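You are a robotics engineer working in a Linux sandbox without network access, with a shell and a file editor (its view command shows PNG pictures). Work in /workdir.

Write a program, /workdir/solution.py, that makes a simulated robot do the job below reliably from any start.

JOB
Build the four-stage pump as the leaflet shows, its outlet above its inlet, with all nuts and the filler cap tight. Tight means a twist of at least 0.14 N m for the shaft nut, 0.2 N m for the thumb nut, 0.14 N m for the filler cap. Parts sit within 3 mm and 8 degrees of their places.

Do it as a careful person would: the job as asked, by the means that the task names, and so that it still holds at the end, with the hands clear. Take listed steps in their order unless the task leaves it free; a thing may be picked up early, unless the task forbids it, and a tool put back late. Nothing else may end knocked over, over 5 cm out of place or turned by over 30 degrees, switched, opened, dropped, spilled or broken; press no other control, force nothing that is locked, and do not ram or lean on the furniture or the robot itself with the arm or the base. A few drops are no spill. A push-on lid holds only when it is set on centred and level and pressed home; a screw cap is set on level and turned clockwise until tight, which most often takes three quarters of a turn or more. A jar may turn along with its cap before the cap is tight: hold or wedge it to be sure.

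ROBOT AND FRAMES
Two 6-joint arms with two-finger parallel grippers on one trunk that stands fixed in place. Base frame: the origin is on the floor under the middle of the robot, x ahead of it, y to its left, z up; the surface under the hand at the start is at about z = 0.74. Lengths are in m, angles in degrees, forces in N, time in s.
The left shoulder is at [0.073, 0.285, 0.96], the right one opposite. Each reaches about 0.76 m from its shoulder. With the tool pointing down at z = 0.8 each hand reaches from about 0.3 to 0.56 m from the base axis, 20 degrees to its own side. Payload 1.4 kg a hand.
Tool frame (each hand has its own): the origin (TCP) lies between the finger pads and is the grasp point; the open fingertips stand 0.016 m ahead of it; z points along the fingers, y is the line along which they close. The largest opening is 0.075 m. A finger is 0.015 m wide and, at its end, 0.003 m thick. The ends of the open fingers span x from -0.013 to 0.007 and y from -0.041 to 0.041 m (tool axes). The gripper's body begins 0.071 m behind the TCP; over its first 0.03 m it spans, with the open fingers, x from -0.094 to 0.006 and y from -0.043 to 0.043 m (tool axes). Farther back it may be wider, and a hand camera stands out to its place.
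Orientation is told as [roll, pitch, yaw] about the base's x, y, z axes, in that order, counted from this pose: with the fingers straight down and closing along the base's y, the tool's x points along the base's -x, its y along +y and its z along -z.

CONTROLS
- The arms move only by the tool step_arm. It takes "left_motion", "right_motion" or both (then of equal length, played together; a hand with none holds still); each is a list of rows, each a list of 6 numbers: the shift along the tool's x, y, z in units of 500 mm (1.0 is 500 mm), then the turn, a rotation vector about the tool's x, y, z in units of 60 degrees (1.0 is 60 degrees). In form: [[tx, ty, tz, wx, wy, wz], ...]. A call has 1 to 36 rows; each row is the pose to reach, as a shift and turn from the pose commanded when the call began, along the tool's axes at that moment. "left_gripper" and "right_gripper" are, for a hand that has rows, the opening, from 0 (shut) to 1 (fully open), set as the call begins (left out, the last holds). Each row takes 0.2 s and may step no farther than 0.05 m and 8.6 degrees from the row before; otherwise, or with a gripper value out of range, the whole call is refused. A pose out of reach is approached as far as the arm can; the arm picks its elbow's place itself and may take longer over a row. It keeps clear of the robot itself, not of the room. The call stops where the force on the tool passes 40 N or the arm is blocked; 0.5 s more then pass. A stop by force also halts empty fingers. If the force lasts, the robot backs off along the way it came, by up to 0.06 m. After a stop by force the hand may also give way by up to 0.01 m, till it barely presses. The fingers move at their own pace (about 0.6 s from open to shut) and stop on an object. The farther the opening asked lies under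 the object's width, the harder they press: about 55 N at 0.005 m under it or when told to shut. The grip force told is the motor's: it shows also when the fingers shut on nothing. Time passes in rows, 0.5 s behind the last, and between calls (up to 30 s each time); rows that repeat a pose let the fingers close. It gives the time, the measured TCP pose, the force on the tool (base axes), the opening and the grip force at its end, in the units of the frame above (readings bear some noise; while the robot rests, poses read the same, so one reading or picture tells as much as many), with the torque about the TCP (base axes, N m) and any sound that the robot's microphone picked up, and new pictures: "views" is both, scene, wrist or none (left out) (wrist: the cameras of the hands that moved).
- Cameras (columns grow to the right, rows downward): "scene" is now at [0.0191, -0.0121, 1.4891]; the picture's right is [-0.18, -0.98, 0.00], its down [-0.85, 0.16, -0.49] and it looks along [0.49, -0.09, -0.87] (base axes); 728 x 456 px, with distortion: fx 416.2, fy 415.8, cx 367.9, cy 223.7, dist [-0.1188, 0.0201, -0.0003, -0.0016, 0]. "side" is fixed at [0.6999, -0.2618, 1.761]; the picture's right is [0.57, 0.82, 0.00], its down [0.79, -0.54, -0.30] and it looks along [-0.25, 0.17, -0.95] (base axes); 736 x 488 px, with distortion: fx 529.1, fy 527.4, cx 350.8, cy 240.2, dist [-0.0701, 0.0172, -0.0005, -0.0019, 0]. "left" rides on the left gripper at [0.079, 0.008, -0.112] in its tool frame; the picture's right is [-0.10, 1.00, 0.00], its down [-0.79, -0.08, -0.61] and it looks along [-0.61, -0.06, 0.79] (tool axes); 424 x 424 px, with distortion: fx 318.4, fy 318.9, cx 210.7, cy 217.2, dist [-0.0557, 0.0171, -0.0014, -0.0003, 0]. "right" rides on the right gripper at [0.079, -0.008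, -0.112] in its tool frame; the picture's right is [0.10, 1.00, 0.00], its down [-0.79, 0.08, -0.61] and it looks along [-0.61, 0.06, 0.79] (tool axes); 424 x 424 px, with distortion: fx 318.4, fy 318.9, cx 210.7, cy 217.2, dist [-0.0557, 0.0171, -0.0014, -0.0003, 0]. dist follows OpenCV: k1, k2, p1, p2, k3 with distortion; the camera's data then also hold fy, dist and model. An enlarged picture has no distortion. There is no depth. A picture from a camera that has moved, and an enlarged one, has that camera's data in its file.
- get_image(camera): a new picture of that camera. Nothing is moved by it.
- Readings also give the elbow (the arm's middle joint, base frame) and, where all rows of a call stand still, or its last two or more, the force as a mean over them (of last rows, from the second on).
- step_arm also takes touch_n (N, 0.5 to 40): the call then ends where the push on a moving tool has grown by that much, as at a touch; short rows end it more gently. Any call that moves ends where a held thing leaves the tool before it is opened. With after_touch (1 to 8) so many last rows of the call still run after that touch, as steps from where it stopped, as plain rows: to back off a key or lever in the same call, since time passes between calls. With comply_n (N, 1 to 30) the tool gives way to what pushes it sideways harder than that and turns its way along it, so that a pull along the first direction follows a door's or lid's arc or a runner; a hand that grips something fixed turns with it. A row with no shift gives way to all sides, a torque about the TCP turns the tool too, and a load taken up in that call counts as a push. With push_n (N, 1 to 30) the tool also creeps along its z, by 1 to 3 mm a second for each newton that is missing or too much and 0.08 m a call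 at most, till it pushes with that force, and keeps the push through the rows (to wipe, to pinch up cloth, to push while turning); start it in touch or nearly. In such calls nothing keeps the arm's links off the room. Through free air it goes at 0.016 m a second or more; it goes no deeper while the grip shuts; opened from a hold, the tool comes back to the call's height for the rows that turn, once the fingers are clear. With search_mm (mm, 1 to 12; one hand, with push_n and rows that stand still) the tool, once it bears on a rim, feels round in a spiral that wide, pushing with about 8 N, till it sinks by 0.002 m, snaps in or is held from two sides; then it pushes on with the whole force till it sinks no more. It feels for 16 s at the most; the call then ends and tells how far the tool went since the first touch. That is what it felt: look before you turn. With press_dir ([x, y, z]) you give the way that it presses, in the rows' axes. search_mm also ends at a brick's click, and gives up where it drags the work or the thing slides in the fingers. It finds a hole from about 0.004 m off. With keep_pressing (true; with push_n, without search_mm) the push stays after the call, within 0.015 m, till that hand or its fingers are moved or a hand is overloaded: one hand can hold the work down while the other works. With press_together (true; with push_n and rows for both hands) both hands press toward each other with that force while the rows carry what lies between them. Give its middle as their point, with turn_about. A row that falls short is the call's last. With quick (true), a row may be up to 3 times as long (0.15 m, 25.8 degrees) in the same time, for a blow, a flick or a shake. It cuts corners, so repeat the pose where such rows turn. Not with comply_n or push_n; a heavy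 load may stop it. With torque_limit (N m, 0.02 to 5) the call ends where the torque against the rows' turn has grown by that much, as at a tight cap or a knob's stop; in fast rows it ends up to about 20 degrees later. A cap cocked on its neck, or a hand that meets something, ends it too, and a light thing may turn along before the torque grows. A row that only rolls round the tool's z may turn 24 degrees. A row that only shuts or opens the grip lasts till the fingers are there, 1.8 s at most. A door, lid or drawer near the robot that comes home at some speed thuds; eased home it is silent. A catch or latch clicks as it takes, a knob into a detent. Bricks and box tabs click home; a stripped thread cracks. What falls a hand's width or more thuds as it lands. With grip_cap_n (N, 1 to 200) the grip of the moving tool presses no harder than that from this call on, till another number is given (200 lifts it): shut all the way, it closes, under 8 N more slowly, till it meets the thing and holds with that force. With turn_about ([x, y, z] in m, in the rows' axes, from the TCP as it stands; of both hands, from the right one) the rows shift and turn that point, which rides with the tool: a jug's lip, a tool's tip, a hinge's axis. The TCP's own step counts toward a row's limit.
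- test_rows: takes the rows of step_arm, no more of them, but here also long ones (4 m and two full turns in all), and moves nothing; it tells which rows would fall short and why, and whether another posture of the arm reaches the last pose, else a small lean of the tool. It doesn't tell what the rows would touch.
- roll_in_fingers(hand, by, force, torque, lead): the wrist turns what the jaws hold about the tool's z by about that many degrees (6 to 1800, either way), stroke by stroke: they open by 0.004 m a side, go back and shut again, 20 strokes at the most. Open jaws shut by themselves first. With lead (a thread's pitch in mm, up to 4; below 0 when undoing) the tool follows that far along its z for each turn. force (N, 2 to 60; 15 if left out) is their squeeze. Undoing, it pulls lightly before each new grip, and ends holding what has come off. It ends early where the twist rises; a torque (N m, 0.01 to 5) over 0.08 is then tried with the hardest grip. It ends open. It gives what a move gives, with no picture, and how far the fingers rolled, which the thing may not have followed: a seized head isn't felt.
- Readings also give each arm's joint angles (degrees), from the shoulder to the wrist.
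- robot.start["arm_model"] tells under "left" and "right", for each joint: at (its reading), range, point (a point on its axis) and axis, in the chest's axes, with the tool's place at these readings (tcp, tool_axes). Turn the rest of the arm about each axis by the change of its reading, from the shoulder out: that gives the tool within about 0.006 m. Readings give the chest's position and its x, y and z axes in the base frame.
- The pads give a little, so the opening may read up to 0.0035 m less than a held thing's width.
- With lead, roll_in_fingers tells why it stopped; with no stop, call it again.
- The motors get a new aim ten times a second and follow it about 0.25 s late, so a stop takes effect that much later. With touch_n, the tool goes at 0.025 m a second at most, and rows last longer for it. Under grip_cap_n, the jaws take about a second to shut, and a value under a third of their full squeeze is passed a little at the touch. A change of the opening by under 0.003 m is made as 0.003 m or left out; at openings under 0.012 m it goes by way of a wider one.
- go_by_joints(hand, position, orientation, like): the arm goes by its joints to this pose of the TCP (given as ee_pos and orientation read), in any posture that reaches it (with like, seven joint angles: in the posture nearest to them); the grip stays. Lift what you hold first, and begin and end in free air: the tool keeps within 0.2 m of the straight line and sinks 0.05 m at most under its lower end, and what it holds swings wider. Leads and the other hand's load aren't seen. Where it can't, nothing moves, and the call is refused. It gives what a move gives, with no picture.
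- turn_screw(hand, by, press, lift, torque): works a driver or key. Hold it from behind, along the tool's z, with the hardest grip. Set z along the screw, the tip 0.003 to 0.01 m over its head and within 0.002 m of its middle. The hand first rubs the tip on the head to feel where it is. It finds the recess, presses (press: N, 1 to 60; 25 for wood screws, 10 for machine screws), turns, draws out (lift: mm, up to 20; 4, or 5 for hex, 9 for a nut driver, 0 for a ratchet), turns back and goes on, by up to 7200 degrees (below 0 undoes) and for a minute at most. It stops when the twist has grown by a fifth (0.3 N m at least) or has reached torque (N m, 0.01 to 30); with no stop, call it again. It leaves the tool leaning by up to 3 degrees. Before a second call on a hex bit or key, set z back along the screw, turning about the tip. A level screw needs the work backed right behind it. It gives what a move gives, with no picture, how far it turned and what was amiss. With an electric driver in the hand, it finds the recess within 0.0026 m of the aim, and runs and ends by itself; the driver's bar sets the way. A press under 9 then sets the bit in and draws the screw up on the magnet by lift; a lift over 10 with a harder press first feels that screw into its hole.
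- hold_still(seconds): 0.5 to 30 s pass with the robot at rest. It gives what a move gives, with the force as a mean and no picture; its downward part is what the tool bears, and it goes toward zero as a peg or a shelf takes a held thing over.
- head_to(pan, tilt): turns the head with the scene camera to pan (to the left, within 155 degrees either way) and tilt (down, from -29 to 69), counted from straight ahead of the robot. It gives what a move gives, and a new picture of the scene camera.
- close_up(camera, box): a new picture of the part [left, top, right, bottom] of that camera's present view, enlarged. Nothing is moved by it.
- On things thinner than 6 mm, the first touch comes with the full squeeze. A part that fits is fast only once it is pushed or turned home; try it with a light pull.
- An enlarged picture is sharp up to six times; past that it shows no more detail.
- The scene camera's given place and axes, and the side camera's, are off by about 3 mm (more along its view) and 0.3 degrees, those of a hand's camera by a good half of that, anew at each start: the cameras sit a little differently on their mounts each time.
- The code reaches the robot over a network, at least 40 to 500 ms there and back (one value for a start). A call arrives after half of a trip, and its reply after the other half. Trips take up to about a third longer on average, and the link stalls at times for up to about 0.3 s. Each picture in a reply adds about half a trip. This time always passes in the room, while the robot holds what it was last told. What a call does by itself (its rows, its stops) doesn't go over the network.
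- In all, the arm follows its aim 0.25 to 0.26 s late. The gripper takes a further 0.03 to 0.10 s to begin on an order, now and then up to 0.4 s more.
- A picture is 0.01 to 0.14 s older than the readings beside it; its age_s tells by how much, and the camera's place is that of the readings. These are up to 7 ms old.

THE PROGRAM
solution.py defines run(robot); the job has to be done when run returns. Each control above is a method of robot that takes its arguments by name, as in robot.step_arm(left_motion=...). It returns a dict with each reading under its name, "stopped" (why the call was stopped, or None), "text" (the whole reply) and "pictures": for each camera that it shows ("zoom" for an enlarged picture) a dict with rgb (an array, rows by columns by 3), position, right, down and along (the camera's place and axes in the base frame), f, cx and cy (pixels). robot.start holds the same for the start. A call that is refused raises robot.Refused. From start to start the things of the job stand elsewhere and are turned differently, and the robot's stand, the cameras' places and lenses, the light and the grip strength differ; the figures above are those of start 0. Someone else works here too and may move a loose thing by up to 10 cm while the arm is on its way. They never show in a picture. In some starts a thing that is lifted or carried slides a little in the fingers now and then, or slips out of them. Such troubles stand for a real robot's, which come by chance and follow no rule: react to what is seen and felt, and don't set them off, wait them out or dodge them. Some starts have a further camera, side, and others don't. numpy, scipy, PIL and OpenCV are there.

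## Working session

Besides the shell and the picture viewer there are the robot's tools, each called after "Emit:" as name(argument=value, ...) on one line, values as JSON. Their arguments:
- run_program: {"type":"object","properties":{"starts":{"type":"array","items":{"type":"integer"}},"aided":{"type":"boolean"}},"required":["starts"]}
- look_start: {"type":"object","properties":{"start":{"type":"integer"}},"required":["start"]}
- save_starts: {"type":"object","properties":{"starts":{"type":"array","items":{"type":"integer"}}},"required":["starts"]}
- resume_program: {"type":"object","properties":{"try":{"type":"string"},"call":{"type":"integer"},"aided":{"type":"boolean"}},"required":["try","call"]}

Start 0 reads:
clock: 0.0
left_ee_pos: [0.2711, 0.0122, 0.9816]
left_orientation: [-0.3, 0.3, -0.2]
left_ft_force: [-0.8, 1.3, -0.8]
left_ft_torque: [0.03, 0.01, -0.01]
left_width: 0.075
left_gripper_force: 0.1
left_joint angles: [48.3, 25.4, 0.0, 73.1, 81.5, 89.6, 48.0]
left_elbow: [0.1488, 0.201, 1.199]
right_ee_pos: [0.282, -0.2759, 0.9801]
right_orientation: [0.3, 0.0, 0.1]
right_ft_force: [-0.2, -0.4, -0.1]
right_ft_torque: [-0.01, -0.02, 0.02]
right_width: 0.075
right_gripper_force: 0.1
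right_joint angles: [5.0, -1.1, 0.0, 105.7, 75.4, 89.7, 5.0]
right_elbow: [0.0749, -0.2991, 1.224]
chest position: [-0.0, -0.0002, 0.9602]
chest axes: [[1.0, 0.0, 0.0], [0.0, 1.0, 0.0], [0.0, 0.0, 1.0]]
head pan, tilt: [-10.5, 60.4]
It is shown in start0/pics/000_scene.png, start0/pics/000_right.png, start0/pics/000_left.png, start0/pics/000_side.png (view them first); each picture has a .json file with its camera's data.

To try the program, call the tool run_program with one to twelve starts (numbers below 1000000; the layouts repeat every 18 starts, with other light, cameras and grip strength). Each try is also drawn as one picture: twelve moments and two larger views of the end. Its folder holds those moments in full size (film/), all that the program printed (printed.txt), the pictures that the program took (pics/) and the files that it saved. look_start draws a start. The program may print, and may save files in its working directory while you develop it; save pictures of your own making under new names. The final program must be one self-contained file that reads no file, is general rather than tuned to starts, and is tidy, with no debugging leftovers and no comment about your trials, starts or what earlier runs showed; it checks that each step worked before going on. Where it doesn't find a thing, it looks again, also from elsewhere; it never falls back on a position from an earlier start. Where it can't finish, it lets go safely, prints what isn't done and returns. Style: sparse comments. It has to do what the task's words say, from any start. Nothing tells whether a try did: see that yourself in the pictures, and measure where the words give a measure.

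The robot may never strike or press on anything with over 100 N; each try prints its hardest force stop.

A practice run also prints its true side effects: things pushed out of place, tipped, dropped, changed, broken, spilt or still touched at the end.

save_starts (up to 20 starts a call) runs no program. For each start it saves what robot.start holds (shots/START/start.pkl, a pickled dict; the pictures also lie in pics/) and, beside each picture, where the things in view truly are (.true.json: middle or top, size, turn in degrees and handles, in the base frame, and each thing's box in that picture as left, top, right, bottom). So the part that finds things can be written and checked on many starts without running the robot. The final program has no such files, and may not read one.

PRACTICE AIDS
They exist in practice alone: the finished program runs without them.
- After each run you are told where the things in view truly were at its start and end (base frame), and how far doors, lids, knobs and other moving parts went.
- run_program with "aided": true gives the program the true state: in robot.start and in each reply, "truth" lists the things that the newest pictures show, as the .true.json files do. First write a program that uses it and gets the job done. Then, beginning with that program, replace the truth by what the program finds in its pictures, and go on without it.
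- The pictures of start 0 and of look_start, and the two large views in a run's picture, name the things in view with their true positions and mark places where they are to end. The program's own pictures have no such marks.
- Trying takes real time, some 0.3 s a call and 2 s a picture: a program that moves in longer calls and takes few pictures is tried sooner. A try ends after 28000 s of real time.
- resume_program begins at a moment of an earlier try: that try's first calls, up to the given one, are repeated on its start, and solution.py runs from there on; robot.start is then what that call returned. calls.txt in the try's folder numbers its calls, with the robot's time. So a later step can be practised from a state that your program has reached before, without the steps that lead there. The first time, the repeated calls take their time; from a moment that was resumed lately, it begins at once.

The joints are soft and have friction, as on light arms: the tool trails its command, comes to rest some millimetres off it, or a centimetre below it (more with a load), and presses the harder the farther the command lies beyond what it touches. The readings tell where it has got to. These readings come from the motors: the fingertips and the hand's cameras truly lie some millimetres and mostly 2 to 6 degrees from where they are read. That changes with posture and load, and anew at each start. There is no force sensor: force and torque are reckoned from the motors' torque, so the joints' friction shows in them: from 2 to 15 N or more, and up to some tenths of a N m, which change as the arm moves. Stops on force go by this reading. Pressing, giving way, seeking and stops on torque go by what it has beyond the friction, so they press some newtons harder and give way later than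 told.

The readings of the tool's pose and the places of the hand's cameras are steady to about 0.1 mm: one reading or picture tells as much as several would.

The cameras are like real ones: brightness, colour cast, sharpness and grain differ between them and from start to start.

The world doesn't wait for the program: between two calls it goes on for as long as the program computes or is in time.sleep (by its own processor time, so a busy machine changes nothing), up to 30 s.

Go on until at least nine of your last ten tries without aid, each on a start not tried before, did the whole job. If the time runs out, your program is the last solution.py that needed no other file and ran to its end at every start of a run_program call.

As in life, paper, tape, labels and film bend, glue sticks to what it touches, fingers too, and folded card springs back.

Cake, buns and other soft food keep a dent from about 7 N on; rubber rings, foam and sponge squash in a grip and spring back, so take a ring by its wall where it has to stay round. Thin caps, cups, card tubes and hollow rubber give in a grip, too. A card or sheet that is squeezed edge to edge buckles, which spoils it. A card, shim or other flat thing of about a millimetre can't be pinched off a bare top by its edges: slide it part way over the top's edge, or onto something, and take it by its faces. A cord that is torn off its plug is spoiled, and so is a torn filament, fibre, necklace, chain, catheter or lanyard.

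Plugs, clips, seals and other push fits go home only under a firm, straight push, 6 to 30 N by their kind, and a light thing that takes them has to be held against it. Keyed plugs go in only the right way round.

```bash
cd /workdir; ls -laR . | head -50; nproc; free -g; python3 -c "import cv2, numpy, scipy; print(cv2.__version__, numpy.__version__, scipy.__version__)"; pip list 2>/dev/null
```

```text
.:
total 16
drwxr-xr-x  4 agent agent 4096 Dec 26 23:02 .
drwxr-xr-x 22 root  root  4096 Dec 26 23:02 ..
drwxr-xr-x  2 agent agent 4096 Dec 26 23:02 pics
drwxr-xr-x  3 agent agent 4096 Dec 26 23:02 start0

./pics:
total 8
drwxr-xr-x 2 agent agent 4096 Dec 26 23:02 .
drwxr-xr-x 4 agent agent 4096 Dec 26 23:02 ..

./start0:
total 12
drwxr-xr-x 3 agent agent 4096 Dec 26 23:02 .
drwxr-xr-x 4 agent agent 4096 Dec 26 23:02 ..
drwxr-xr-x 2 agent agent 4096 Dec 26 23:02 pics

./start0/pics:
total 1540
drwxr-xr-x 2 agent agent   4096 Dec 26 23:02 .
drwxr-xr-x 3 agent agent   4096 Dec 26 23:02 ..
-rw-r--r-- 1 agent agent    275 Jan  1  1970 000_left.json
-rw-r--r-- 1 agent agent 254290 Jan  1  1970 000_left.png
-rw-r--r-- 1 agent agent    277 Jan  1  1970 000_right.json
-rw-r--r-- 1 agent agent 231610 Jan  1  1970 000_right.png
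-rw-r--r-- 1 agent agent    279 Jan  1  1970 000_scene.json
-rw-r--r-- 1 agent agent 485471 Jan  1  1970 000_scene.png
-rw-r--r-- 1 agent agent    275 Jan  1  1970 000_side.json
-rw-r--r-- 1 agent agent 571262 Jan  1  1970 000_side.png
2
               total        used        free      shared  buff/cache   available
Mem:               3           0           3           0           0           3
Swap:              0           0           0
4.12.0 2.3.5 1.16.1
```

View /workdir/start0/pics/000_scene.png

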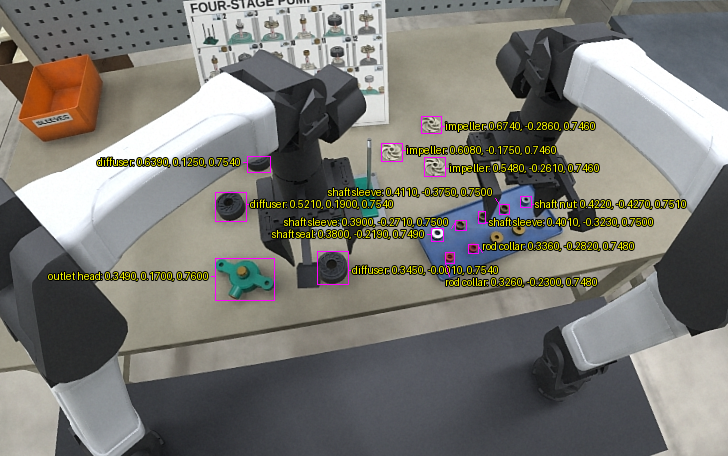

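View /workdir/start0/pics/000_side.png

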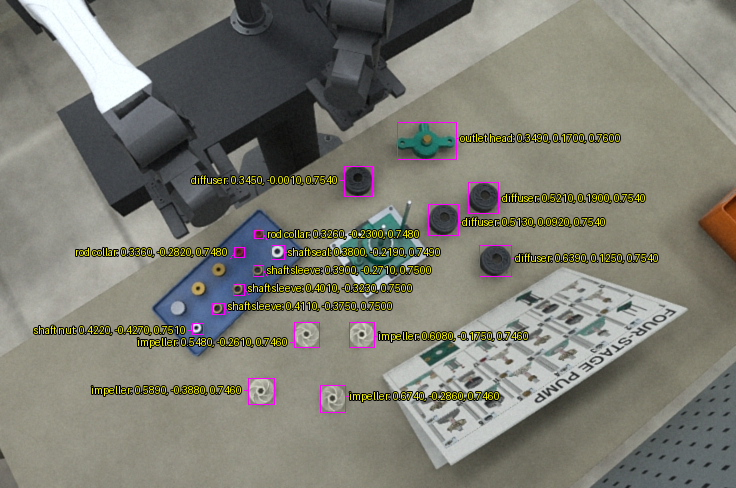

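View /workdir/start0/pics/000_left.png

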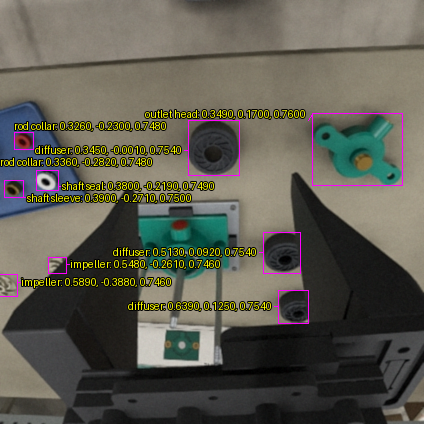

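View /workdir/start0/pics/000_right.png

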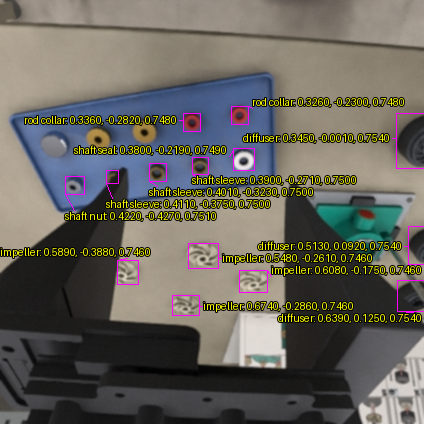

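Emit:
save_starts(starts=[0,1,2,3,4,5,6,7,8,9,10,11,12,13,14,15,16,17])

```text
shots/0: start.pkl, pics/000_scene.true.json, pics/000_right.true.json, pics/000_left.true.json, pics/000_side.true.json
shots/1: start.pkl, pics/000_scene.true.json, pics/000_right.true.json, pics/000_left.true.json, pics/000_side.true.json
shots/2: start.pkl, pics/000_scene.true.json, pics/000_right.true.json, pics/000_left.true.json, pics/000_side.true.json
shots/3: start.pkl, pics/000_scene.true.json, pics/000_right.true.json, pics/000_left.true.json, pics/000_side.true.json
shots/4: start.pkl, pics/000_scene.true.json, pics/000_right.true.json, pics/000_left.true.json, pics/000_side.true.json
shots/5: start.pkl, pics/000_scene.true.json, pics/000_right.true.json, pics/000_left.true.json, pics/000_side.true.json
shots/6: start.pkl, pics/000_scene.true.json, pics/000_right.true.json, pics/000_left.true.json, pics/000_side.true.json
shots/7: start.pkl, pics/000_scene.true.json, pics/000_right.true.json, pics/000_left.true.json, pics/000_side.true.json
shots/8: start.pkl, pics/000_scene.true.json, pics/000_right.true.json, pics/000_left.true.json, pics/000_side.true.json
shots/9: start.pkl, pics/000_scene.true.json, pics/000_right.true.json, pics/000_left.true.json, pics/000_side.true.json
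shots/10: start.pkl, pics/000_scene.true.json, pics/000_right.true.json, pics/000_left.true.json, pics/000_side.true.json
shots/11: start.pkl, pics/000_scene.true.json, pics/000_right.true.json, pics/000_left.true.json, pics/000_side.true.json
shots/12: start.pkl, pics/000_scene.true.json, pics/000_right.true.json, pics/000_left.true.json, pics/000_side.true.json
shots/13: start.pkl, pics/000_scene.true.json, pics/000_right.true.json, pics/000_left.true.json, pics/000_side.true.json
shots/14: start.pkl, pics/000_scene.true.json, pics/000_right.true.json, pics/000_left.true.json, pics/000_side.true.json
shots/15: start.pkl, pics/000_scene.true.json, pics/000_right.true.json, pics/000_left.true.json, pics/000_side.true.json
shots/16: start.pkl, pics/000_scene.true.json, pics/000_right.true.json, pics/000_left.true.json, pics/000_side.true.json
shots/17: start.pkl, pics/000_scene.true.json, pics/000_right.true.json, pics/000_left.true.json, pics/000_side.true.json
```

```bash
cd /workdir; cat start0/pics/*.json; ls -R shots | head -40; cat shots/0/pics/*side*.true.json; which gcc g++ cc; python3 --version; python3 -c "import matplotlib" ; python3 -c "import torch"; python3 -c "import numba"; python3 -c "import sklearn"
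```

```text
{"position": [0.194, 0.0203, 1.094], "right": [0.1005, 0.9949, -0.0067], "down": [0.7899, -0.0757, 0.6086], "along": [0.605, -0.0666, -0.7935], "f": 318.4, "cx": 210.7, "cy": 217.2, "fy": 318.9, "dist": [-0.0557, 0.0171, -0.0014, -0.0003, 0], "model": "radial", "age_s": 0.1}{"position": [0.2025, -0.2839, 1.093], "right": [-0.0992, 0.995, 0.0046], "down": [0.7868, 0.0756, 0.6125], "along": [0.6091, 0.0643, -0.7905], "f": 318.4, "cx": 210.7, "cy": 217.2, "fy": 318.9, "dist": [-0.0557, 0.0171, -0.0014, -0.0003, 0], "model": "radial", "age_s": 0.107}{"position": [0.0191, -0.0121, 1.4891], "right": [-0.1824, -0.9832, 0.0], "down": [-0.8549, 0.1586, -0.494], "along": [0.4857, -0.0901, -0.8695], "f": 416.2, "cx": 367.9, "cy": 223.7, "fy": 415.8, "dist": [-0.1188, 0.0201, -0.0003, -0.0016, 0], "model": "radial", "age_s": 0.111}{"position": [0.6999, -0.2618, 1.761], "right": [0.5656, 0.8247, 0.0], "down": [0.7873, -0.54, -0.2976], "along": [-0.2454, 0.1683, -0.9547], "f": 529.1, "cx": 350.8, "cy": 240.2, "fy": 527.4, "dist": [-0.0701, 0.0172, -0.0005, -0.0019, 0], "model": "radial", "age_s": 0.116}shots:
0
1
10
11
12
13
14
15
16
17
2
3
4
5
6
7
8
9

shots/0:
pics
start.pkl

shots/0/pics:
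000_left.json
000_left.png
000_left.true.json
000_right.json
000_right.png
000_right.true.json
000_scene.json
000_scene.png
000_scene.true.json
000_side.json
000_side.png
000_side.true.json

shots/1:
pics
{"time_s": 0.0, "things": [{"name": "shaft seal", "centre": [0.38, -0.219, 0.749], "size": [0.024, 0.024, 0.011], "yaw": -79.0, "tilt": 0, "foot_top_z": [0.744, 0.755], "box": [271, 245, 284, 259]}, {"name": "impeller", "centre": [0.674, -0.286, 0.746], "size": [0.047, 0.047, 0.012], "yaw": -144.0, "tilt": 0, "foot_top_z": [0.74, 0.752], "box": [320, 385, 345, 412]}, {"name": "shaft sleeve", "centre": [0.39, -0.271, 0.75], "size": [0.019, 0.019, 0.012], "yaw": -79.0, "tilt": 0, "foot_top_z": [0.744, 0.756], "box": [253, 265, 263, 276]}, {"name": "diffuser", "centre": [0.345, -0.001, 0.754], "size": [0.058, 0.058, 0.028], "yaw": -63.0, "tilt": 0, "foot_top_z": [0.74, 0.768], "box": [344, 166, 372, 196]}, {"name": "impeller", "centre": [0.548, -0.261, 0.746], "size": [0.047, 0.047, 0.012], "yaw": 38.0, "tilt": 0, "foot_top_z": [0.74, 0.752], "box": [294, 322, 319, 347]}, {"name": "shaft sleeve", "centre": [0.401, -0.323, 0.75], "size": [0.019, 0.019, 0.012], "yaw": -79.0, "tilt": 0, "foot_top_z": [0.744, 0.756], "box": [233, 284, 244, 295]}, {"name": "diffuser", "centre": [0.521, 0.19, 0.754], "size": [0.058, 0.058, 0.028], "yaw": 155.0, "tilt": 0, "foot_top_z": [0.74, 0.768], "box": [468, 182, 498, 213]}, {"name": "impeller", "centre": [0.608, -0.175, 0.746], "size": [0.047, 0.047, 0.012], "yaw": 96.0, "tilt": 0, "foot_top_z": [0.74, 0.752], "box": [349, 322, 374, 347]}, {"name": "shaft sleeve", "centre": [0.411, -0.375, 0.75], "size": [0.019, 0.019, 0.012], "yaw": -79.0, "tilt": 0, "foot_top_z": [0.744, 0.756], "box": [212, 303, 224, 314]}, {"name": "diffuser", "centre":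 [0.513, 0.092, 0.754], "size": [0.058, 0.058, 0.028], "yaw": -82.0, "tilt": 0, "foot_top_z": [0.74, 0.768], "box": [428, 204, 458, 235]}, {"name": "impeller", "centre": [0.589, -0.388, 0.746], "size": [0.047, 0.047, 0.012], "yaw": 178.0, "tilt": 0, "foot_top_z": [0.74, 0.752], "box": [248, 378, 274, 404]}, {"name": "diffuser", "centre": [0.639, 0.125, 0.754], "size": [0.058, 0.058, 0.028], "yaw": 162.0, "tilt": 0, "foot_top_z": [0.74, 0.768], "box": [479, 245, 511, 276]}, {"name": "outlet head", "centre": [0.349, 0.17, 0.76], "size": [0.124, 0.075, 0.04], "yaw": -122.0, "tilt": 0, "foot_top_z": [0.74, 0.78], "box": [397, 122, 456, 159]}, {"name": "rod collar", "centre": [0.326, -0.23, 0.748], "size": [0.018, 0.018, 0.008], "yaw": -79.0, "tilt": 0, "foot_top_z": [0.744, 0.752], "box": [254, 230, 263, 238]}, {"name": "rod collar", "centre": [0.336, -0.282, 0.748], "size": [0.018, 0.018, 0.008], "yaw": -79.0, "tilt": 0, "foot_top_z": [0.744, 0.752], "box": [234, 247, 244, 257]}, {"name": "shaft nut", "centre": [0.422, -0.427, 0.751], "size": [0.019, 0.019, 0.014], "yaw": -79.0, "tilt": 0, "foot_top_z": [0.744, 0.758], "box": [192, 323, 203, 334]}]}Python 3.13.15which: no gcc in (/usr/local/sbin:/usr/local/bin:/usr/sbin:/usr/bin:/sbin:/bin)
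which: no g++ in (/usr/local/sbin:/usr/local/bin:/usr/sbin:/usr/bin:/sbin:/bin)
which: no cc in (/usr/local/sbin:/usr/local/bin:/usr/sbin:/usr/bin:/sbin:/bin)
Traceback (most recent call last):
  File "<string>", line 1, in <module>
    import matplotlib
ModuleNotFoundError: No module named 'matplotlib'
Traceback (most recent call last):
  File "<string>", line 1, in <module>
    import torch
ModuleNotFoundError: No module named 'torch'
Traceback (most recent call last):
  File "<string>", line 1, in <module>
    import numba
ModuleNotFoundError: No module named 'numba'
Traceback (most recent call last):
  File "<string>", line 1, in <module>
    import sklearn
ModuleNotFoundError: No module named 'sklearn'
```

```bash
cd /workdir; python3 - <<'E'
import pickle, json, numpy as np
s=pickle.load(open('shots/0/start.pkl','rb'))
for k,v in s.items():
    if k=='pictures':
        for c,p in v.items(): print(c,{a:(b if a!='rgb' else b.shape) for a,b in p.items()})
    else: print(k,repr(v))
from PIL import Image
W=Image.new('RGB',(728*3,456*3))
for i in range(9):
    W.paste(Image.open(f'shots/{i}/pics/000_scene.png'),((i%3)*728,(i//3)*456))
W.save('/tmp/m.png')
E
```

```text
stopped None
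text 'clock: 0.0\nleft_ee_pos: [0.2711, 0.0122, 0.9816]\nleft_orientation: [-0.3, 0.3, -0.2]\nleft_ft_force: [-0.8, 1.3, -0.8]\nleft_ft_torque: [0.03, 0.01, -0.01]\nleft_width: 0.075\nleft_gripper_force: 0.1\nleft_joint angles: [48.3, 25.4, 0.0, 73.1, 81.5, 89.6, 48.0]\nleft_elbow: [0.1488, 0.201, 1.199]\nright_ee_pos: [0.282, -0.2759, 0.9801]\nright_orientation: [0.3, 0.0, 0.1]\nright_ft_force: [-0.2, -0.4, -0.1]\nright_ft_torque: [-0.01, -0.02, 0.02]\nright_width: 0.075\nright_gripper_force: 0.1\nright_joint angles: [5.0, -1.1, 0.0, 105.7, 75.4, 89.7, 5.0]\nright_elbow: [0.0749, -0.2991, 1.224]\nchest position: [-0.0, -0.0002, 0.9602]\nchest axes: [[1.0, 0.0, 0.0], [0.0, 1.0, 0.0], [0.0, 0.0, 1.0]]\nhead pan, tilt: [-10.5, 60.4]'
clock 0.0
left_ee_pos [0.2711, 0.0122, 0.9816]
left_orientation [-0.3, 0.3, -0.2]
left_ft_force [-0.8, 1.3, -0.8]
left_ft_torque [0.03, 0.01, -0.01]
left_width 0.075
left_gripper_force 0.1
left_joint angles [48.3, 25.4, 0.0, 73.1, 81.5, 89.6, 48.0]
left_elbow [0.1488, 0.201, 1.199]
right_ee_pos [0.282, -0.2759, 0.9801]
right_orientation [0.3, 0.0, 0.1]
right_ft_force [-0.2, -0.4, -0.1]
right_ft_torque [-0.01, -0.02, 0.02]
right_width 0.075
right_gripper_force 0.1
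right_joint angles [5.0, -1.1, 0.0, 105.7, 75.4, 89.7, 5.0]
right_elbow [0.0749, -0.2991, 1.224]
chest position [-0.0, -0.0002, 0.9602]
chest axes [[1.0, 0.0, 0.0], [0.0, 1.0, 0.0], [0.0, 0.0, 1.0]]
head pan, tilt [-10.5, 60.4]
scene {'position': array([ 0.0191, -0.0121,  1.4891]), 'right': array([-0.1824, -0.9832,  0.    ]), 'down': array([-0.8549,  0.1586, -0.494 ]), 'along': array([ 0.4857, -0.0901, -0.8695]), 'f': 416.2, 'cx': 367.9, 'cy': 223.7, 'fy': 415.8, 'dist': array([-0.1188,  0.0201, -0.0003, -0.0016,  0.    ]), 'model': 'radial', 'age_s': 0.111, 'rgb': (456, 728, 3)}
right {'position': array([ 0.2025, -0.2839,  1.093 ]), 'right': array([-0.0992,  0.995 ,  0.0046]), 'down': array([0.7868, 0.0756, 0.6125]), 'along': array([ 0.6091,  0.0643, -0.7905]), 'f': 318.4, 'cx': 210.7, 'cy': 217.2, 'fy': 318.9, 'dist': array([-0.0557,  0.0171, -0.0014, -0.0003,  0.    ]), 'model': 'radial', 'age_s': 0.107, 'rgb': (424, 424, 3)}
left {'position': array([0.194 , 0.0203, 1.094 ]), 'right': array([ 0.1005,  0.9949, -0.0067]), 'down': array([ 0.7899, -0.0757,  0.6086]), 'along': array([ 0.605 , -0.0666, -0.7935]), 'f': 318.4, 'cx': 210.7, 'cy': 217.2, 'fy': 318.9, 'dist': array([-0.0557,  0.0171, -0.0014, -0.0003,  0.    ]), 'model': 'radial', 'age_s': 0.1, 'rgb': (424, 424, 3)}
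side {'position': array([ 0.6999, -0.2618,  1.761 ]), 'right': array([0.5656, 0.8247, 0.    ]), 'down': array([ 0.7873, -0.54  , -0.2976]), 'along': array([-0.2454,  0.1683, -0.9547]), 'f': 529.1, 'cx': 350.8, 'cy': 240.2, 'fy': 527.4, 'dist': array([-0.0701,  0.0172, -0.0005, -0.0019,  0.    ]), 'model': 'radial', 'age_s': 0.116, 'rgb': (488, 736, 3)}
arm_model {'left': {'at': [48.27, 25.38, 0.0, 73.07, 81.5, 89.59, 48.04], 'range': [[-148.0, 173.0], [-88.0, 118.0], [0.0, 0.0], [2.0, 175.0], [-88.0, 88.0], [2.0, 178.0], [-118.0, 118.0]], 'point': [[0.06, 0.3, -0.0409], [0.0733, 0.2851, 0.0], [0.0733, 0.2851, 0.0], [0.1486, 0.2006, 0.2385], [0.3158, 0.0132, 0.2618], [0.3422, -0.0163, 0.1879], [0.3157, 0.0129, 0.1525]], 'axis': [[0.0, 0.0, -1.0], [0.7463, 0.6656, 0.0], [0.0, 0.0, 0.0], [0.7463, 0.6656, 0.0], [0.7463, 0.6656, 0.0], [0.6656, -0.7463, 0.0008], [0.0049, 0.0054, 1.0]], 'slides': [False, False, False, False, False, False, False], 'tcp': [0.271, 0.0124, 0.0217], 'tool_axes': [[-1.0, 0.004, 0.0049], [0.004, 1.0, -0.0054], [-0.0049, -0.0054, -1.0]]}, 'right': {'at': [5.02, -1.14, 0.0, 105.68, 75.42, 89.69, 4.97], 'range': [[-148.0, 173.0], [-88.0, 118.0], [0.0, 0.0], [2.0, 175.0], [-88.0, 88.0], [2.0, 178.0], [-118.0, 118.0]], 'point': [[0.06, -0.3, -0.0409], [0.0799, -0.2982, 0.0], [0.0799, -0.2982, 0.0], [0.0747, -0.2987, 0.2639], [0.3259, -0.2766, 0.2605], [0.3653, -0.2732, 0.1866], [0.326, -0.2764, 0.1512]], 'axis': [[0.0, 0.0, 1.0], [-0.0875, 0.9962, 0.0], [0.0, 0.0, 0.0], [-0.0875, 0.9962, 0.0], [-0.0875, 0.9962, 0.0], [-0.9962, -0.0875, -0.0007], [0.0003, 0.0055, -1.0]], 'slides': [False, False, False, False, False, False, False], 'tcp': [0.282, -0.2758, 0.0202], 'tool_axes': [[-1.0, -0.0009, -0.0003], [-0.0009, 1.0, 0.0055], [0.0003, 0.0055, -1.0]]}}
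```

View /tmp/m.png

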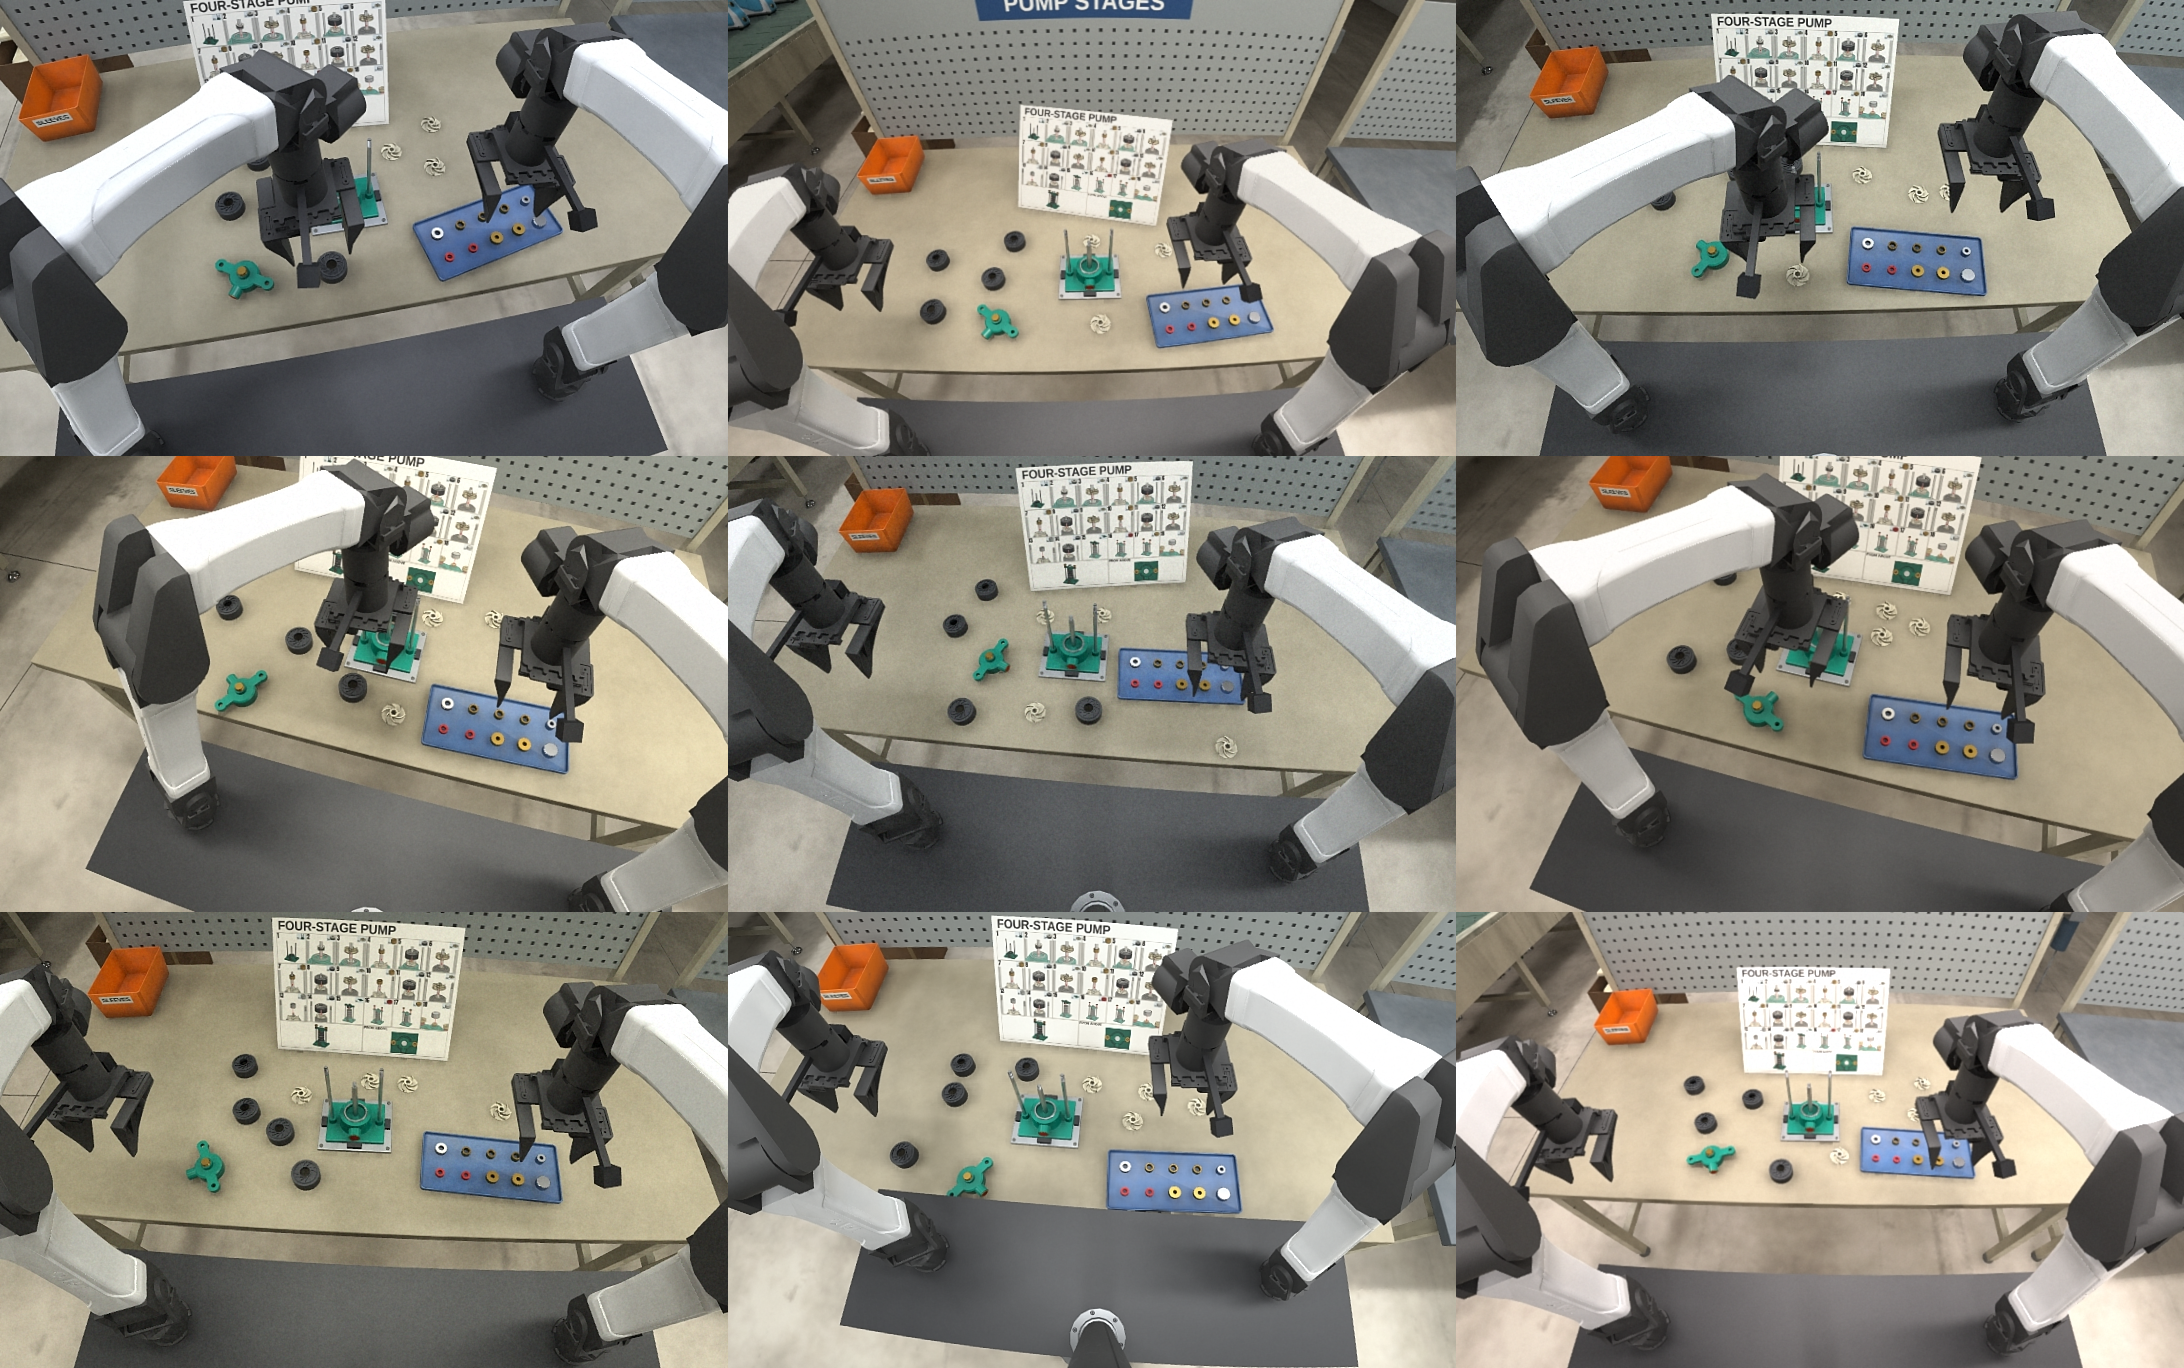

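```bash
cd /workdir; cat > solution.py <<'E'
import numpy as np
def run(robot):
    for box in ([270,0,470,150],[275,15,370,80],[365,15,465,85],[275,50,370,115],[365,55,465,120],[275,85,370,150],[365,90,465,155],[305,145,405,245],[415,215,565,295],[170,220,240,290],[220,185,330,285],[350,150,430,200]):
        r=robot.close_up(camera='scene',box=box)
        p=r['pictures']['zoom']
        print({a:(b if a!='rgb' else b.shape) for a,b in p.items()}, r['text'][:300])
    print(robot.start['pictures'].keys())
    print([a for a in dir(robot) if not a.startswith('_')])
E
python3 - <<'E'
import json,glob,pickle
for i in range(18):
    s=pickle.load(open(f'/workdir/shots/{i}/start.pkl','rb'))
    p=s['pictures']['scene']
    print(i,list(s['pictures']),s['chest position'],s['left_ee_pos'],s['right_ee_pos'],s['head pan, tilt'],p['position'],p['f'],p['rgb'].shape, s['pictures']['left']['f'],s['pictures']['left']['rgb'].shape)
E
```

```text
0 ['scene', 'right', 'left', 'side'] [-0.0, -0.0002, 0.9602] [0.2711, 0.0122, 0.9816] [0.282, -0.2759, 0.9801] [-10.5, 60.4] [ 0.0191 -0.0121  1.4891] 416.2 (456, 728, 3) 318.4 (424, 424, 3)
1 ['scene', 'right', 'left', 'side'] [-0.0, -0.0002, 0.9602] [0.2936, 0.4137, 0.9778] [0.3333, -0.2107, 0.9796] [-1.7, 49.8] [ 0.0312 -0.0023  1.5024] 338.5 (456, 728, 3) 318.4 (424, 424, 3)
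2 ['scene', 'right', 'left', 'side'] [0.0001, -0.0001, 0.96] [0.2632, 0.0748, 0.9795] [0.3175, -0.2345, 1.0212] [-1.0, 60.3] [ 2.0200e-02 -1.2000e-03  1.4891e+00] 386.8 (456, 728, 3) 318.4 (424, 424, 3)
3 ['scene', 'right', 'left', 'side'] [-0.0002, -0.0002, 0.9598] [0.3162, 0.1052, 0.9803] [0.3022, -0.1406, 0.9796] [14.6, 61.5] [0.0168 0.0164 1.4878] 406.1 (456, 728, 3) 318.4 (424, 424, 3)
4 ['scene', 'right', 'left', 'side'] [0.0001, 0.0, 0.96] [0.2753, 0.4409, 1.0027] [0.2946, -0.1583, 0.9801] [4.8, 61.2] [0.0191 0.0055 1.4882] 369.8 (456, 728, 3) 318.4 (424, 424, 3)
5 ['scene', 'right', 'left', 'side'] [-0.0001, -0.0001, 0.96] [0.2979, 0.1509, 0.9803] [0.3109, -0.1236, 0.9795] [14.5, 60.3] [0.0183 0.0166 1.4892] 421.2 (456, 728, 3) 318.4 (424, 424, 3)
6 ['scene', 'right', 'left', 'side'] [-0.0002, 0.0, 0.9602] [0.2878, 0.4195, 0.9787] [0.3046, -0.2509, 0.9805] [2.8, 59.4] [0.0212 0.0033 1.4902] 403.6 (456, 728, 3) 318.4 (424, 424, 3)
7 ['scene', 'right', 'left', 'side'] [-0.0, 0.0, 0.9598] [0.2724, 0.4476, 0.9782] [0.31, -0.122, 0.9788] [4.3, 65.3] [0.0141 0.0045 1.4837] 356.0 (456, 728, 3) 318.4 (424, 424, 3)
8 ['scene', 'right', 'left', 'side'] [0.0, -0.0002, 0.96] [0.2869, 0.4276, 0.98] [0.3297, -0.2181, 0.9798] [1.1, 55.9] [2.5200e-02 1.4000e-03 1.4945e+00] 342.6 (456, 728, 3) 318.4 (424, 424, 3)
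9 ['scene', 'right', 'left', 'side'] [0.0001, 0.0, 0.9601] [0.2711, 0.4485, 1.0166] [0.251, -0.4769, 1.0224] [4.9, 61.9] [0.0182 0.0056 1.4874] 425.8 (456, 728, 3) 318.4 (424, 424, 3)
10 ['scene', 'right', 'left', 'side'] [0.0, 0.0, 0.9601] [0.2643, 0.0697, 1.0121] [0.291, -0.1637, 0.9801] [12.2, 60.5] [0.0186 0.014  1.489 ] 413.8 (456, 728, 3) 318.4 (424, 424, 3)
11 ['scene', 'right', 'left', 'side'] [0.0, -0.0, 0.96] [0.2718, 0.0302, 0.9812] [0.3061, -0.2487, 0.9803] [-16.3, 68.8] [ 0.0077 -0.0157  1.4801] 355.4 (456, 728, 3) 318.4 (424, 424, 3)
12 ['scene', 'right', 'left', 'side'] [-0.0002, 0.0002, 0.9599] [0.2608, 0.0788, 0.9807] [0.3153, -0.2335, 1.0191] [12.5, 60.6] [0.0184 0.0143 1.4889] 375.4 (456, 728, 3) 318.4 (424, 424, 3)
13 ['scene', 'right', 'left', 'side'] [0.0, 0.0002, 0.9598] [0.2725, 0.0321, 0.981] [0.2932, -0.2636, 1.0076] [7.3, 59.9] [0.0201 0.0085 1.4896] 397.7 (456, 728, 3) 318.4 (424, 424, 3)
14 ['scene', 'right', 'left', 'side'] [-0.0001, -0.0, 0.9601] [0.2711, 0.0414, 0.9809] [0.3407, -0.2892, 0.9801] [0.3, 56.9] [2.4100e-02 3.0000e-04 1.4933e+00] 425.5 (456, 728, 3) 318.4 (424, 424, 3)
15 ['scene', 'right', 'left', 'side'] [-0.0, 0.0001, 0.96] [0.2565, 0.0983, 1.0282] [0.3131, -0.1131, 0.9798] [3.1, 51.4] [0.0296 0.0041 1.5002] 382.8 (456, 728, 3) 318.4 (424, 424, 3)
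16 ['scene', 'right', 'left', 'side'] [-0.0001, -0.0, 0.96] [0.2961, 0.1499, 0.9795] [0.295, -0.1581, 1.0046] [17.7, 61.2] [0.0162 0.0199 1.4882] 384.9 (456, 728, 3) 318.4 (424, 424, 3)
17 ['scene', 'right', 'left', 'side'] [0.0001, 0.0, 0.9602] [0.2828, 0.4323, 0.9782] [0.3476, -0.261, 0.9803] [15.1, 59.0] [0.0194 0.0177 1.4907] 350.1 (456, 728, 3) 318.4 (424, 424, 3)
```

Emit:
run_program(starts=[6])

```text
start 6: the program ran to its end; ended at 2 s after 12 calls; force stops 0; side effects: none; picture: runs/002_start6/film.png
truly, at the start (base frame, m): shaft seal middle [0.435, -0.132, 0.749], turned -94.0 degrees; impeller middle [0.609, -0.064, 0.746], turned -83.0 degrees; shaft sleeve middle [0.431, -0.185, 0.75], turned -94.0 degrees; diffuser middle [0.51, 0.296, 0.754], turned -83.0 degrees; impeller middle [0.543, -0.275, 0.746], turned -43.0 degrees; shaft sleeve middle [0.427, -0.238, 0.75], turned -94.0 degrees; diffuser middle [0.361, 0.143, 0.754], turned 180.0 degrees; impeller middle [0.613, 0.022, 0.746], turned 146.0 degrees; shaft sleeve middle [0.423, -0.291, 0.75], turned -94.0 degrees; diffuser middle [0.46, 0.211, 0.754], turned -164.0 degrees; impeller middle [0.565, 0.18, 0.746], turned -17.0 degrees; diffuser middle [0.639, 0.326, 0.754], turned -36.0 degrees; outlet head middle [0.364, 0.354, 0.76], turned -153.0 degrees; rod collar middle [0.381, -0.128, 0.748], turned -94.0 degrees; rod collar middle [0.377, -0.181, 0.748], turned -94.0 degrees; shaft nut middle [0.419, -0.344, 0.751], turned -94.0 degrees
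truly, at the end (base frame, m): shaft seal middle [0.435, -0.132, 0.749], turned -94.0 degrees; impeller middle [0.609, -0.064, 0.746], turned -83.0 degrees; shaft sleeve middle [0.431, -0.185, 0.75], turned -94.0 degrees; diffuser middle [0.51, 0.296, 0.754], turned -83.0 degrees; impeller middle [0.543, -0.275, 0.746], turned -43.0 degrees; shaft sleeve middle [0.427, -0.238, 0.75], turned -94.0 degrees; diffuser middle [0.361, 0.143, 0.754], turned 180.0 degrees; impeller middle [0.613, 0.022, 0.746], turned 146.0 degrees; shaft sleeve middle [0.423, -0.291, 0.75], turned -94.0 degrees; diffuser middle [0.46, 0.211, 0.754], turned -164.0 degrees; impeller middle [0.565, 0.18, 0.746], turned -17.0 degrees; diffuser middle [0.639, 0.326, 0.754], turned -36.0 degrees; outlet head middle [0.364, 0.354, 0.76], turned -153.0 degrees; rod collar middle [0.381, -0.128, 0.748], turned -94.0 degrees; rod collar middle [0.377, -0.181, 0.748], turned -94.0 degrees; shaft nut middle [0.419, -0.344, 0.751], turned -94.0 degrees
f its own
{'position': array([0.0212, 0.0033, 1.4902]), 'right': array([ 0.0493, -0.9988,  0.    ]), 'down': array([-0.8601, -0.0425, -0.5084]), 'along': array([ 0.5078,  0.0251, -0.8611]), 'f': 2646.5, 'cx': 45.0, 'cy': 1139.4, 'age_s': 0.018, 'rgb': (453, 728, 3)} 6.56 times; it has an f, cx and cy of its own
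{'position': array([0.0212, 0.0033, 1.4902]), 'right': array([ 0.0493, -0.9988,  0.    ]), 'down': array([-0.8601, -0.0425, -0.5084]), 'along': array([ 0.5078,  0.0251, -0.8611]), 'f': 2710.2, 'cx': 674.1, 'cy': 950.4, 'age_s': 0.042, 'rgb': (453, 728, 3)} 6.72 times; it has an f, cx and cy of its own
{'position': array([0.0212, 0.0033, 1.4902]), 'right': array([ 0.0493, -0.9988,  0.    ]), 'down': array([-0.8601, -0.0425, -0.5084]), 'along': array([ 0.5078,  0.0251, -0.8611]), 'f': 2702.5, 'cx': 41.2, 'cy': 915.0, 'age_s': 0.022, 'rgb': (453, 728, 3)} 6.70 times; it has an f, cx and cy of its own
{'position': array([0.0212, 0.0033, 1.4902]), 'right': array([ 0.0493, -0.9988,  0.    ]), 'down': array([-0.8601, -0.0425, -0.5084]), 'along': array([ 0.5078,  0.0251, -0.8611]), 'f': 1817.1, 'cx': 422.5, 'cy': 356.9, 'age_s': 0.032, 'rgb': (453, 728, 3)} 4.50 times; it has an f, cx and cy of its own
{'position': array([0.0212, 0.0033, 1.4902]), 'right': array([ 0.0493, -0.9988,  0.    ]), 'down': array([-0.8601, -0.0425, -0.5084]), 'along': array([ 0.5078,  0.0251, -0.8611]), 'f': 1871.0, 'cx': -219.1, 'cy': 76.1, 'age_s': 0.032, 'rgb': (453, 728, 3)} 4.64 times; it has an f, cx and cy of its own
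{'position': array([0.0212, 0.0033, 1.4902]), 'right': array([ 0.0493, -0.9988,  0.    ]), 'down': array([-0.8601, -0.0425, -0.5084]), 'along': array([ 0.5078,  0.0251, -0.8611]), 'f': 2534.3, 'cx': 1410.0, 'cy': 23.3, 'age_s': 0.031, 'rgb': (453, 728, 3)} 6.28 times; it has an f, cx and cy of its own
{'position': array([0.0212, 0.0033, 1.4902]), 'right': array([ 0.0493, -0.9988,  0.    ]), 'down': array([-0.8601, -0.0425, -0.5084]), 'along': array([ 0.5078,  0.0251, -0.8611]), 'f': 1798.3, 'cx': 783.6, 'cy': 175.0, 'age_s': 0.031, 'rgb': (453, 728, 3)} 4.46 times; it has an f, cx and cy of its own
{'position': array([0.0212, 0.0033, 1.4902]), 'right': array([ 0.0493, -0.9988,  0.    ]), 'down': array([-0.8601, -0.0425, -0.5084]), 'along': array([ 0.5078,  0.0251, -0.8611]), 'f': 3617.0, 'cx': 164.2, 'cy': 665.9, 'age_s': 0.021, 'rgb': (453, 728, 3)} 8.96 times; it has an f, cx and cy of its own
dict_keys(['scene', 'right', 'left', 'side'])
['Refused', 'start']
```

```bash
cd /workdir; ls -R runs/002_start6; cat runs/002_start6/calls.txt; head -c 1500 runs/002_start6/printed.txt
```

```text
runs/002_start6:
calls.txt
film
film.png
pics
printed.txt
solution.py

runs/002_start6/film:
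00_0s.png
01_0s.png
02_0s.png
03_0s.png
04_0s.png
05_0s.png
06_2s.png
07_2s.png
08_2s.png
09_2s.png
10_2s.png
11_2s.png

runs/002_start6/pics:
000_left.json
000_left.png
000_right.json
000_right.png
000_scene.json
000_scene.png
000_side.json
000_side.png
001_zoom.json
001_zoom.png
002_zoom.json
002_zoom.png
003_zoom.json
003_zoom.png
004_zoom.json
004_zoom.png
005_zoom.json
005_zoom.png
006_zoom.json
006_zoom.png
007_zoom.json
007_zoom.png
008_zoom.json
008_zoom.png
009_zoom.json
009_zoom.png
010_zoom.json
010_zoom.png
011_zoom.json
011_zoom.png
012_zoom.json
012_zoom.png
1 0.1 s close_up
2 0.3 s close_up
3 0.5 s close_up
4 0.7 s close_up
5 0.8 s close_up
6 1.0 s close_up
7 1.2 s close_up
8 1.4 s close_up
9 1.6 s close_up
10 1.8 s close_up
11 2.0 s close_up
12 2.2 s close_up
{'position': array([0.0212, 0.0034, 1.4902]), 'right': array([ 0.0493, -0.9988,  0.    ]), 'down': array([-0.8601, -0.0425, -0.5084]), 'along': array([ 0.5078,  0.0251, -0.8611]), 'f': 1139.6, 'cx': 356.5, 'cy': 662.3, 'age_s': 0.035, 'rgb': (453, 728, 3)} 2.82 times; it has an f, cx and cy of its own
{'position': array([0.0212, 0.0033, 1.4902]), 'right': array([ 0.0493, -0.9988,  0.    ]), 'down': array([-0.8601, -0.0425, -0.5084]), 'along': array([ 0.5078,  0.0251, -0.8611]), 'f': 2578.7, 'cx': 664.0, 'cy': 1386.4, 'age_s': 0.049, 'rgb': (453, 728, 3)} 6.39 times; it has an f, cx and cy of its own
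{'position': array([0.0212, 0.0033, 1.4902]), 'right': array([ 0.0493, -0.9988,  0.    ]), 'down': array([-0.8601, -0.0425, -0.5084]), 'along': array([ 0.5078,  0.0251, -0.8611]), 'f': 2382.8, 'cx': 73.1, 'cy': 1284.4, 'age_s': 0.039, 'rgb': (453, 728, 3)} 5.90 times; it has an f, cx and cy of its own
{'position': array([0.0212, 0.0033, 1.4902]), 'right': array([ 0.0493, -0.9988,  0.    ]), 'down': array([-0.8601, -0.0425, -0.5084]), 'along': array([ 0.5078,  0.0251, -0.8611]), 'f': 2650.1, 'cx': 669.4, 'cy': 1173.6, 'age_s': 0.019, 'rgb': (453, 728, 3)} 6.57 times; it has an f, cx and cy of its own
{'position': array([0.0212, 0.0033, 1.4902]), 'right': array([ 0.0493, -0.9988,  0.    ]), 'down': array([-0.8601, -0.0425, -0.5084]), 'along': array([ 0.5078,  0.0251, -0.8611]), 'f': 2646.5, 'cx': 45.0, 'cy': 1139.4, 'age_s': 0.018, 'rgb': (453, 728, 3)} 6.56 times; it has an f, cx a
```

```bash
cd /workdir; mkdir -p tools; cat > tools/mont.py <<'E'
import sys
from PIL import Image, ImageDraw
def mont(files,cols,out='/tmp/m.png',scale=1.0,label=True):
    ims=[Image.open(f).convert('RGB') for f in files]
    if scale!=1: ims=[i.resize((int(i.width*scale),int(i.height*scale)),Image.LANCZOS) for i in ims]
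    w=max(i.width for i in ims);h=max(i.height for i in ims)
    rows=(len(ims)+cols-1)//cols
    W=Image.new('RGB',(w*cols,h*rows))
    for k,i in enumerate(ims):
        if label: ImageDraw.Draw(i).text((3,3),files[k].split('/')[-1],fill=(255,255,0))
        W.paste(i,((k%cols)*w,(k//cols)*h))
    W.save(out)
if __name__=='__main__':
    mont(sys.argv[3:],int(sys.argv[1]),scale=float(sys.argv[2]))
E
python3 tools/mont.py 2 1 runs/002_start6/pics/00[2-7]_zoom.png; cp /tmp/m.png /tmp/m1.png;  python3 tools/mont.py 2 1 runs/002_start6/pics/00[189]_zoom.png runs/002_start6/pics/01*zoom.png
```

```text
(no output)
```

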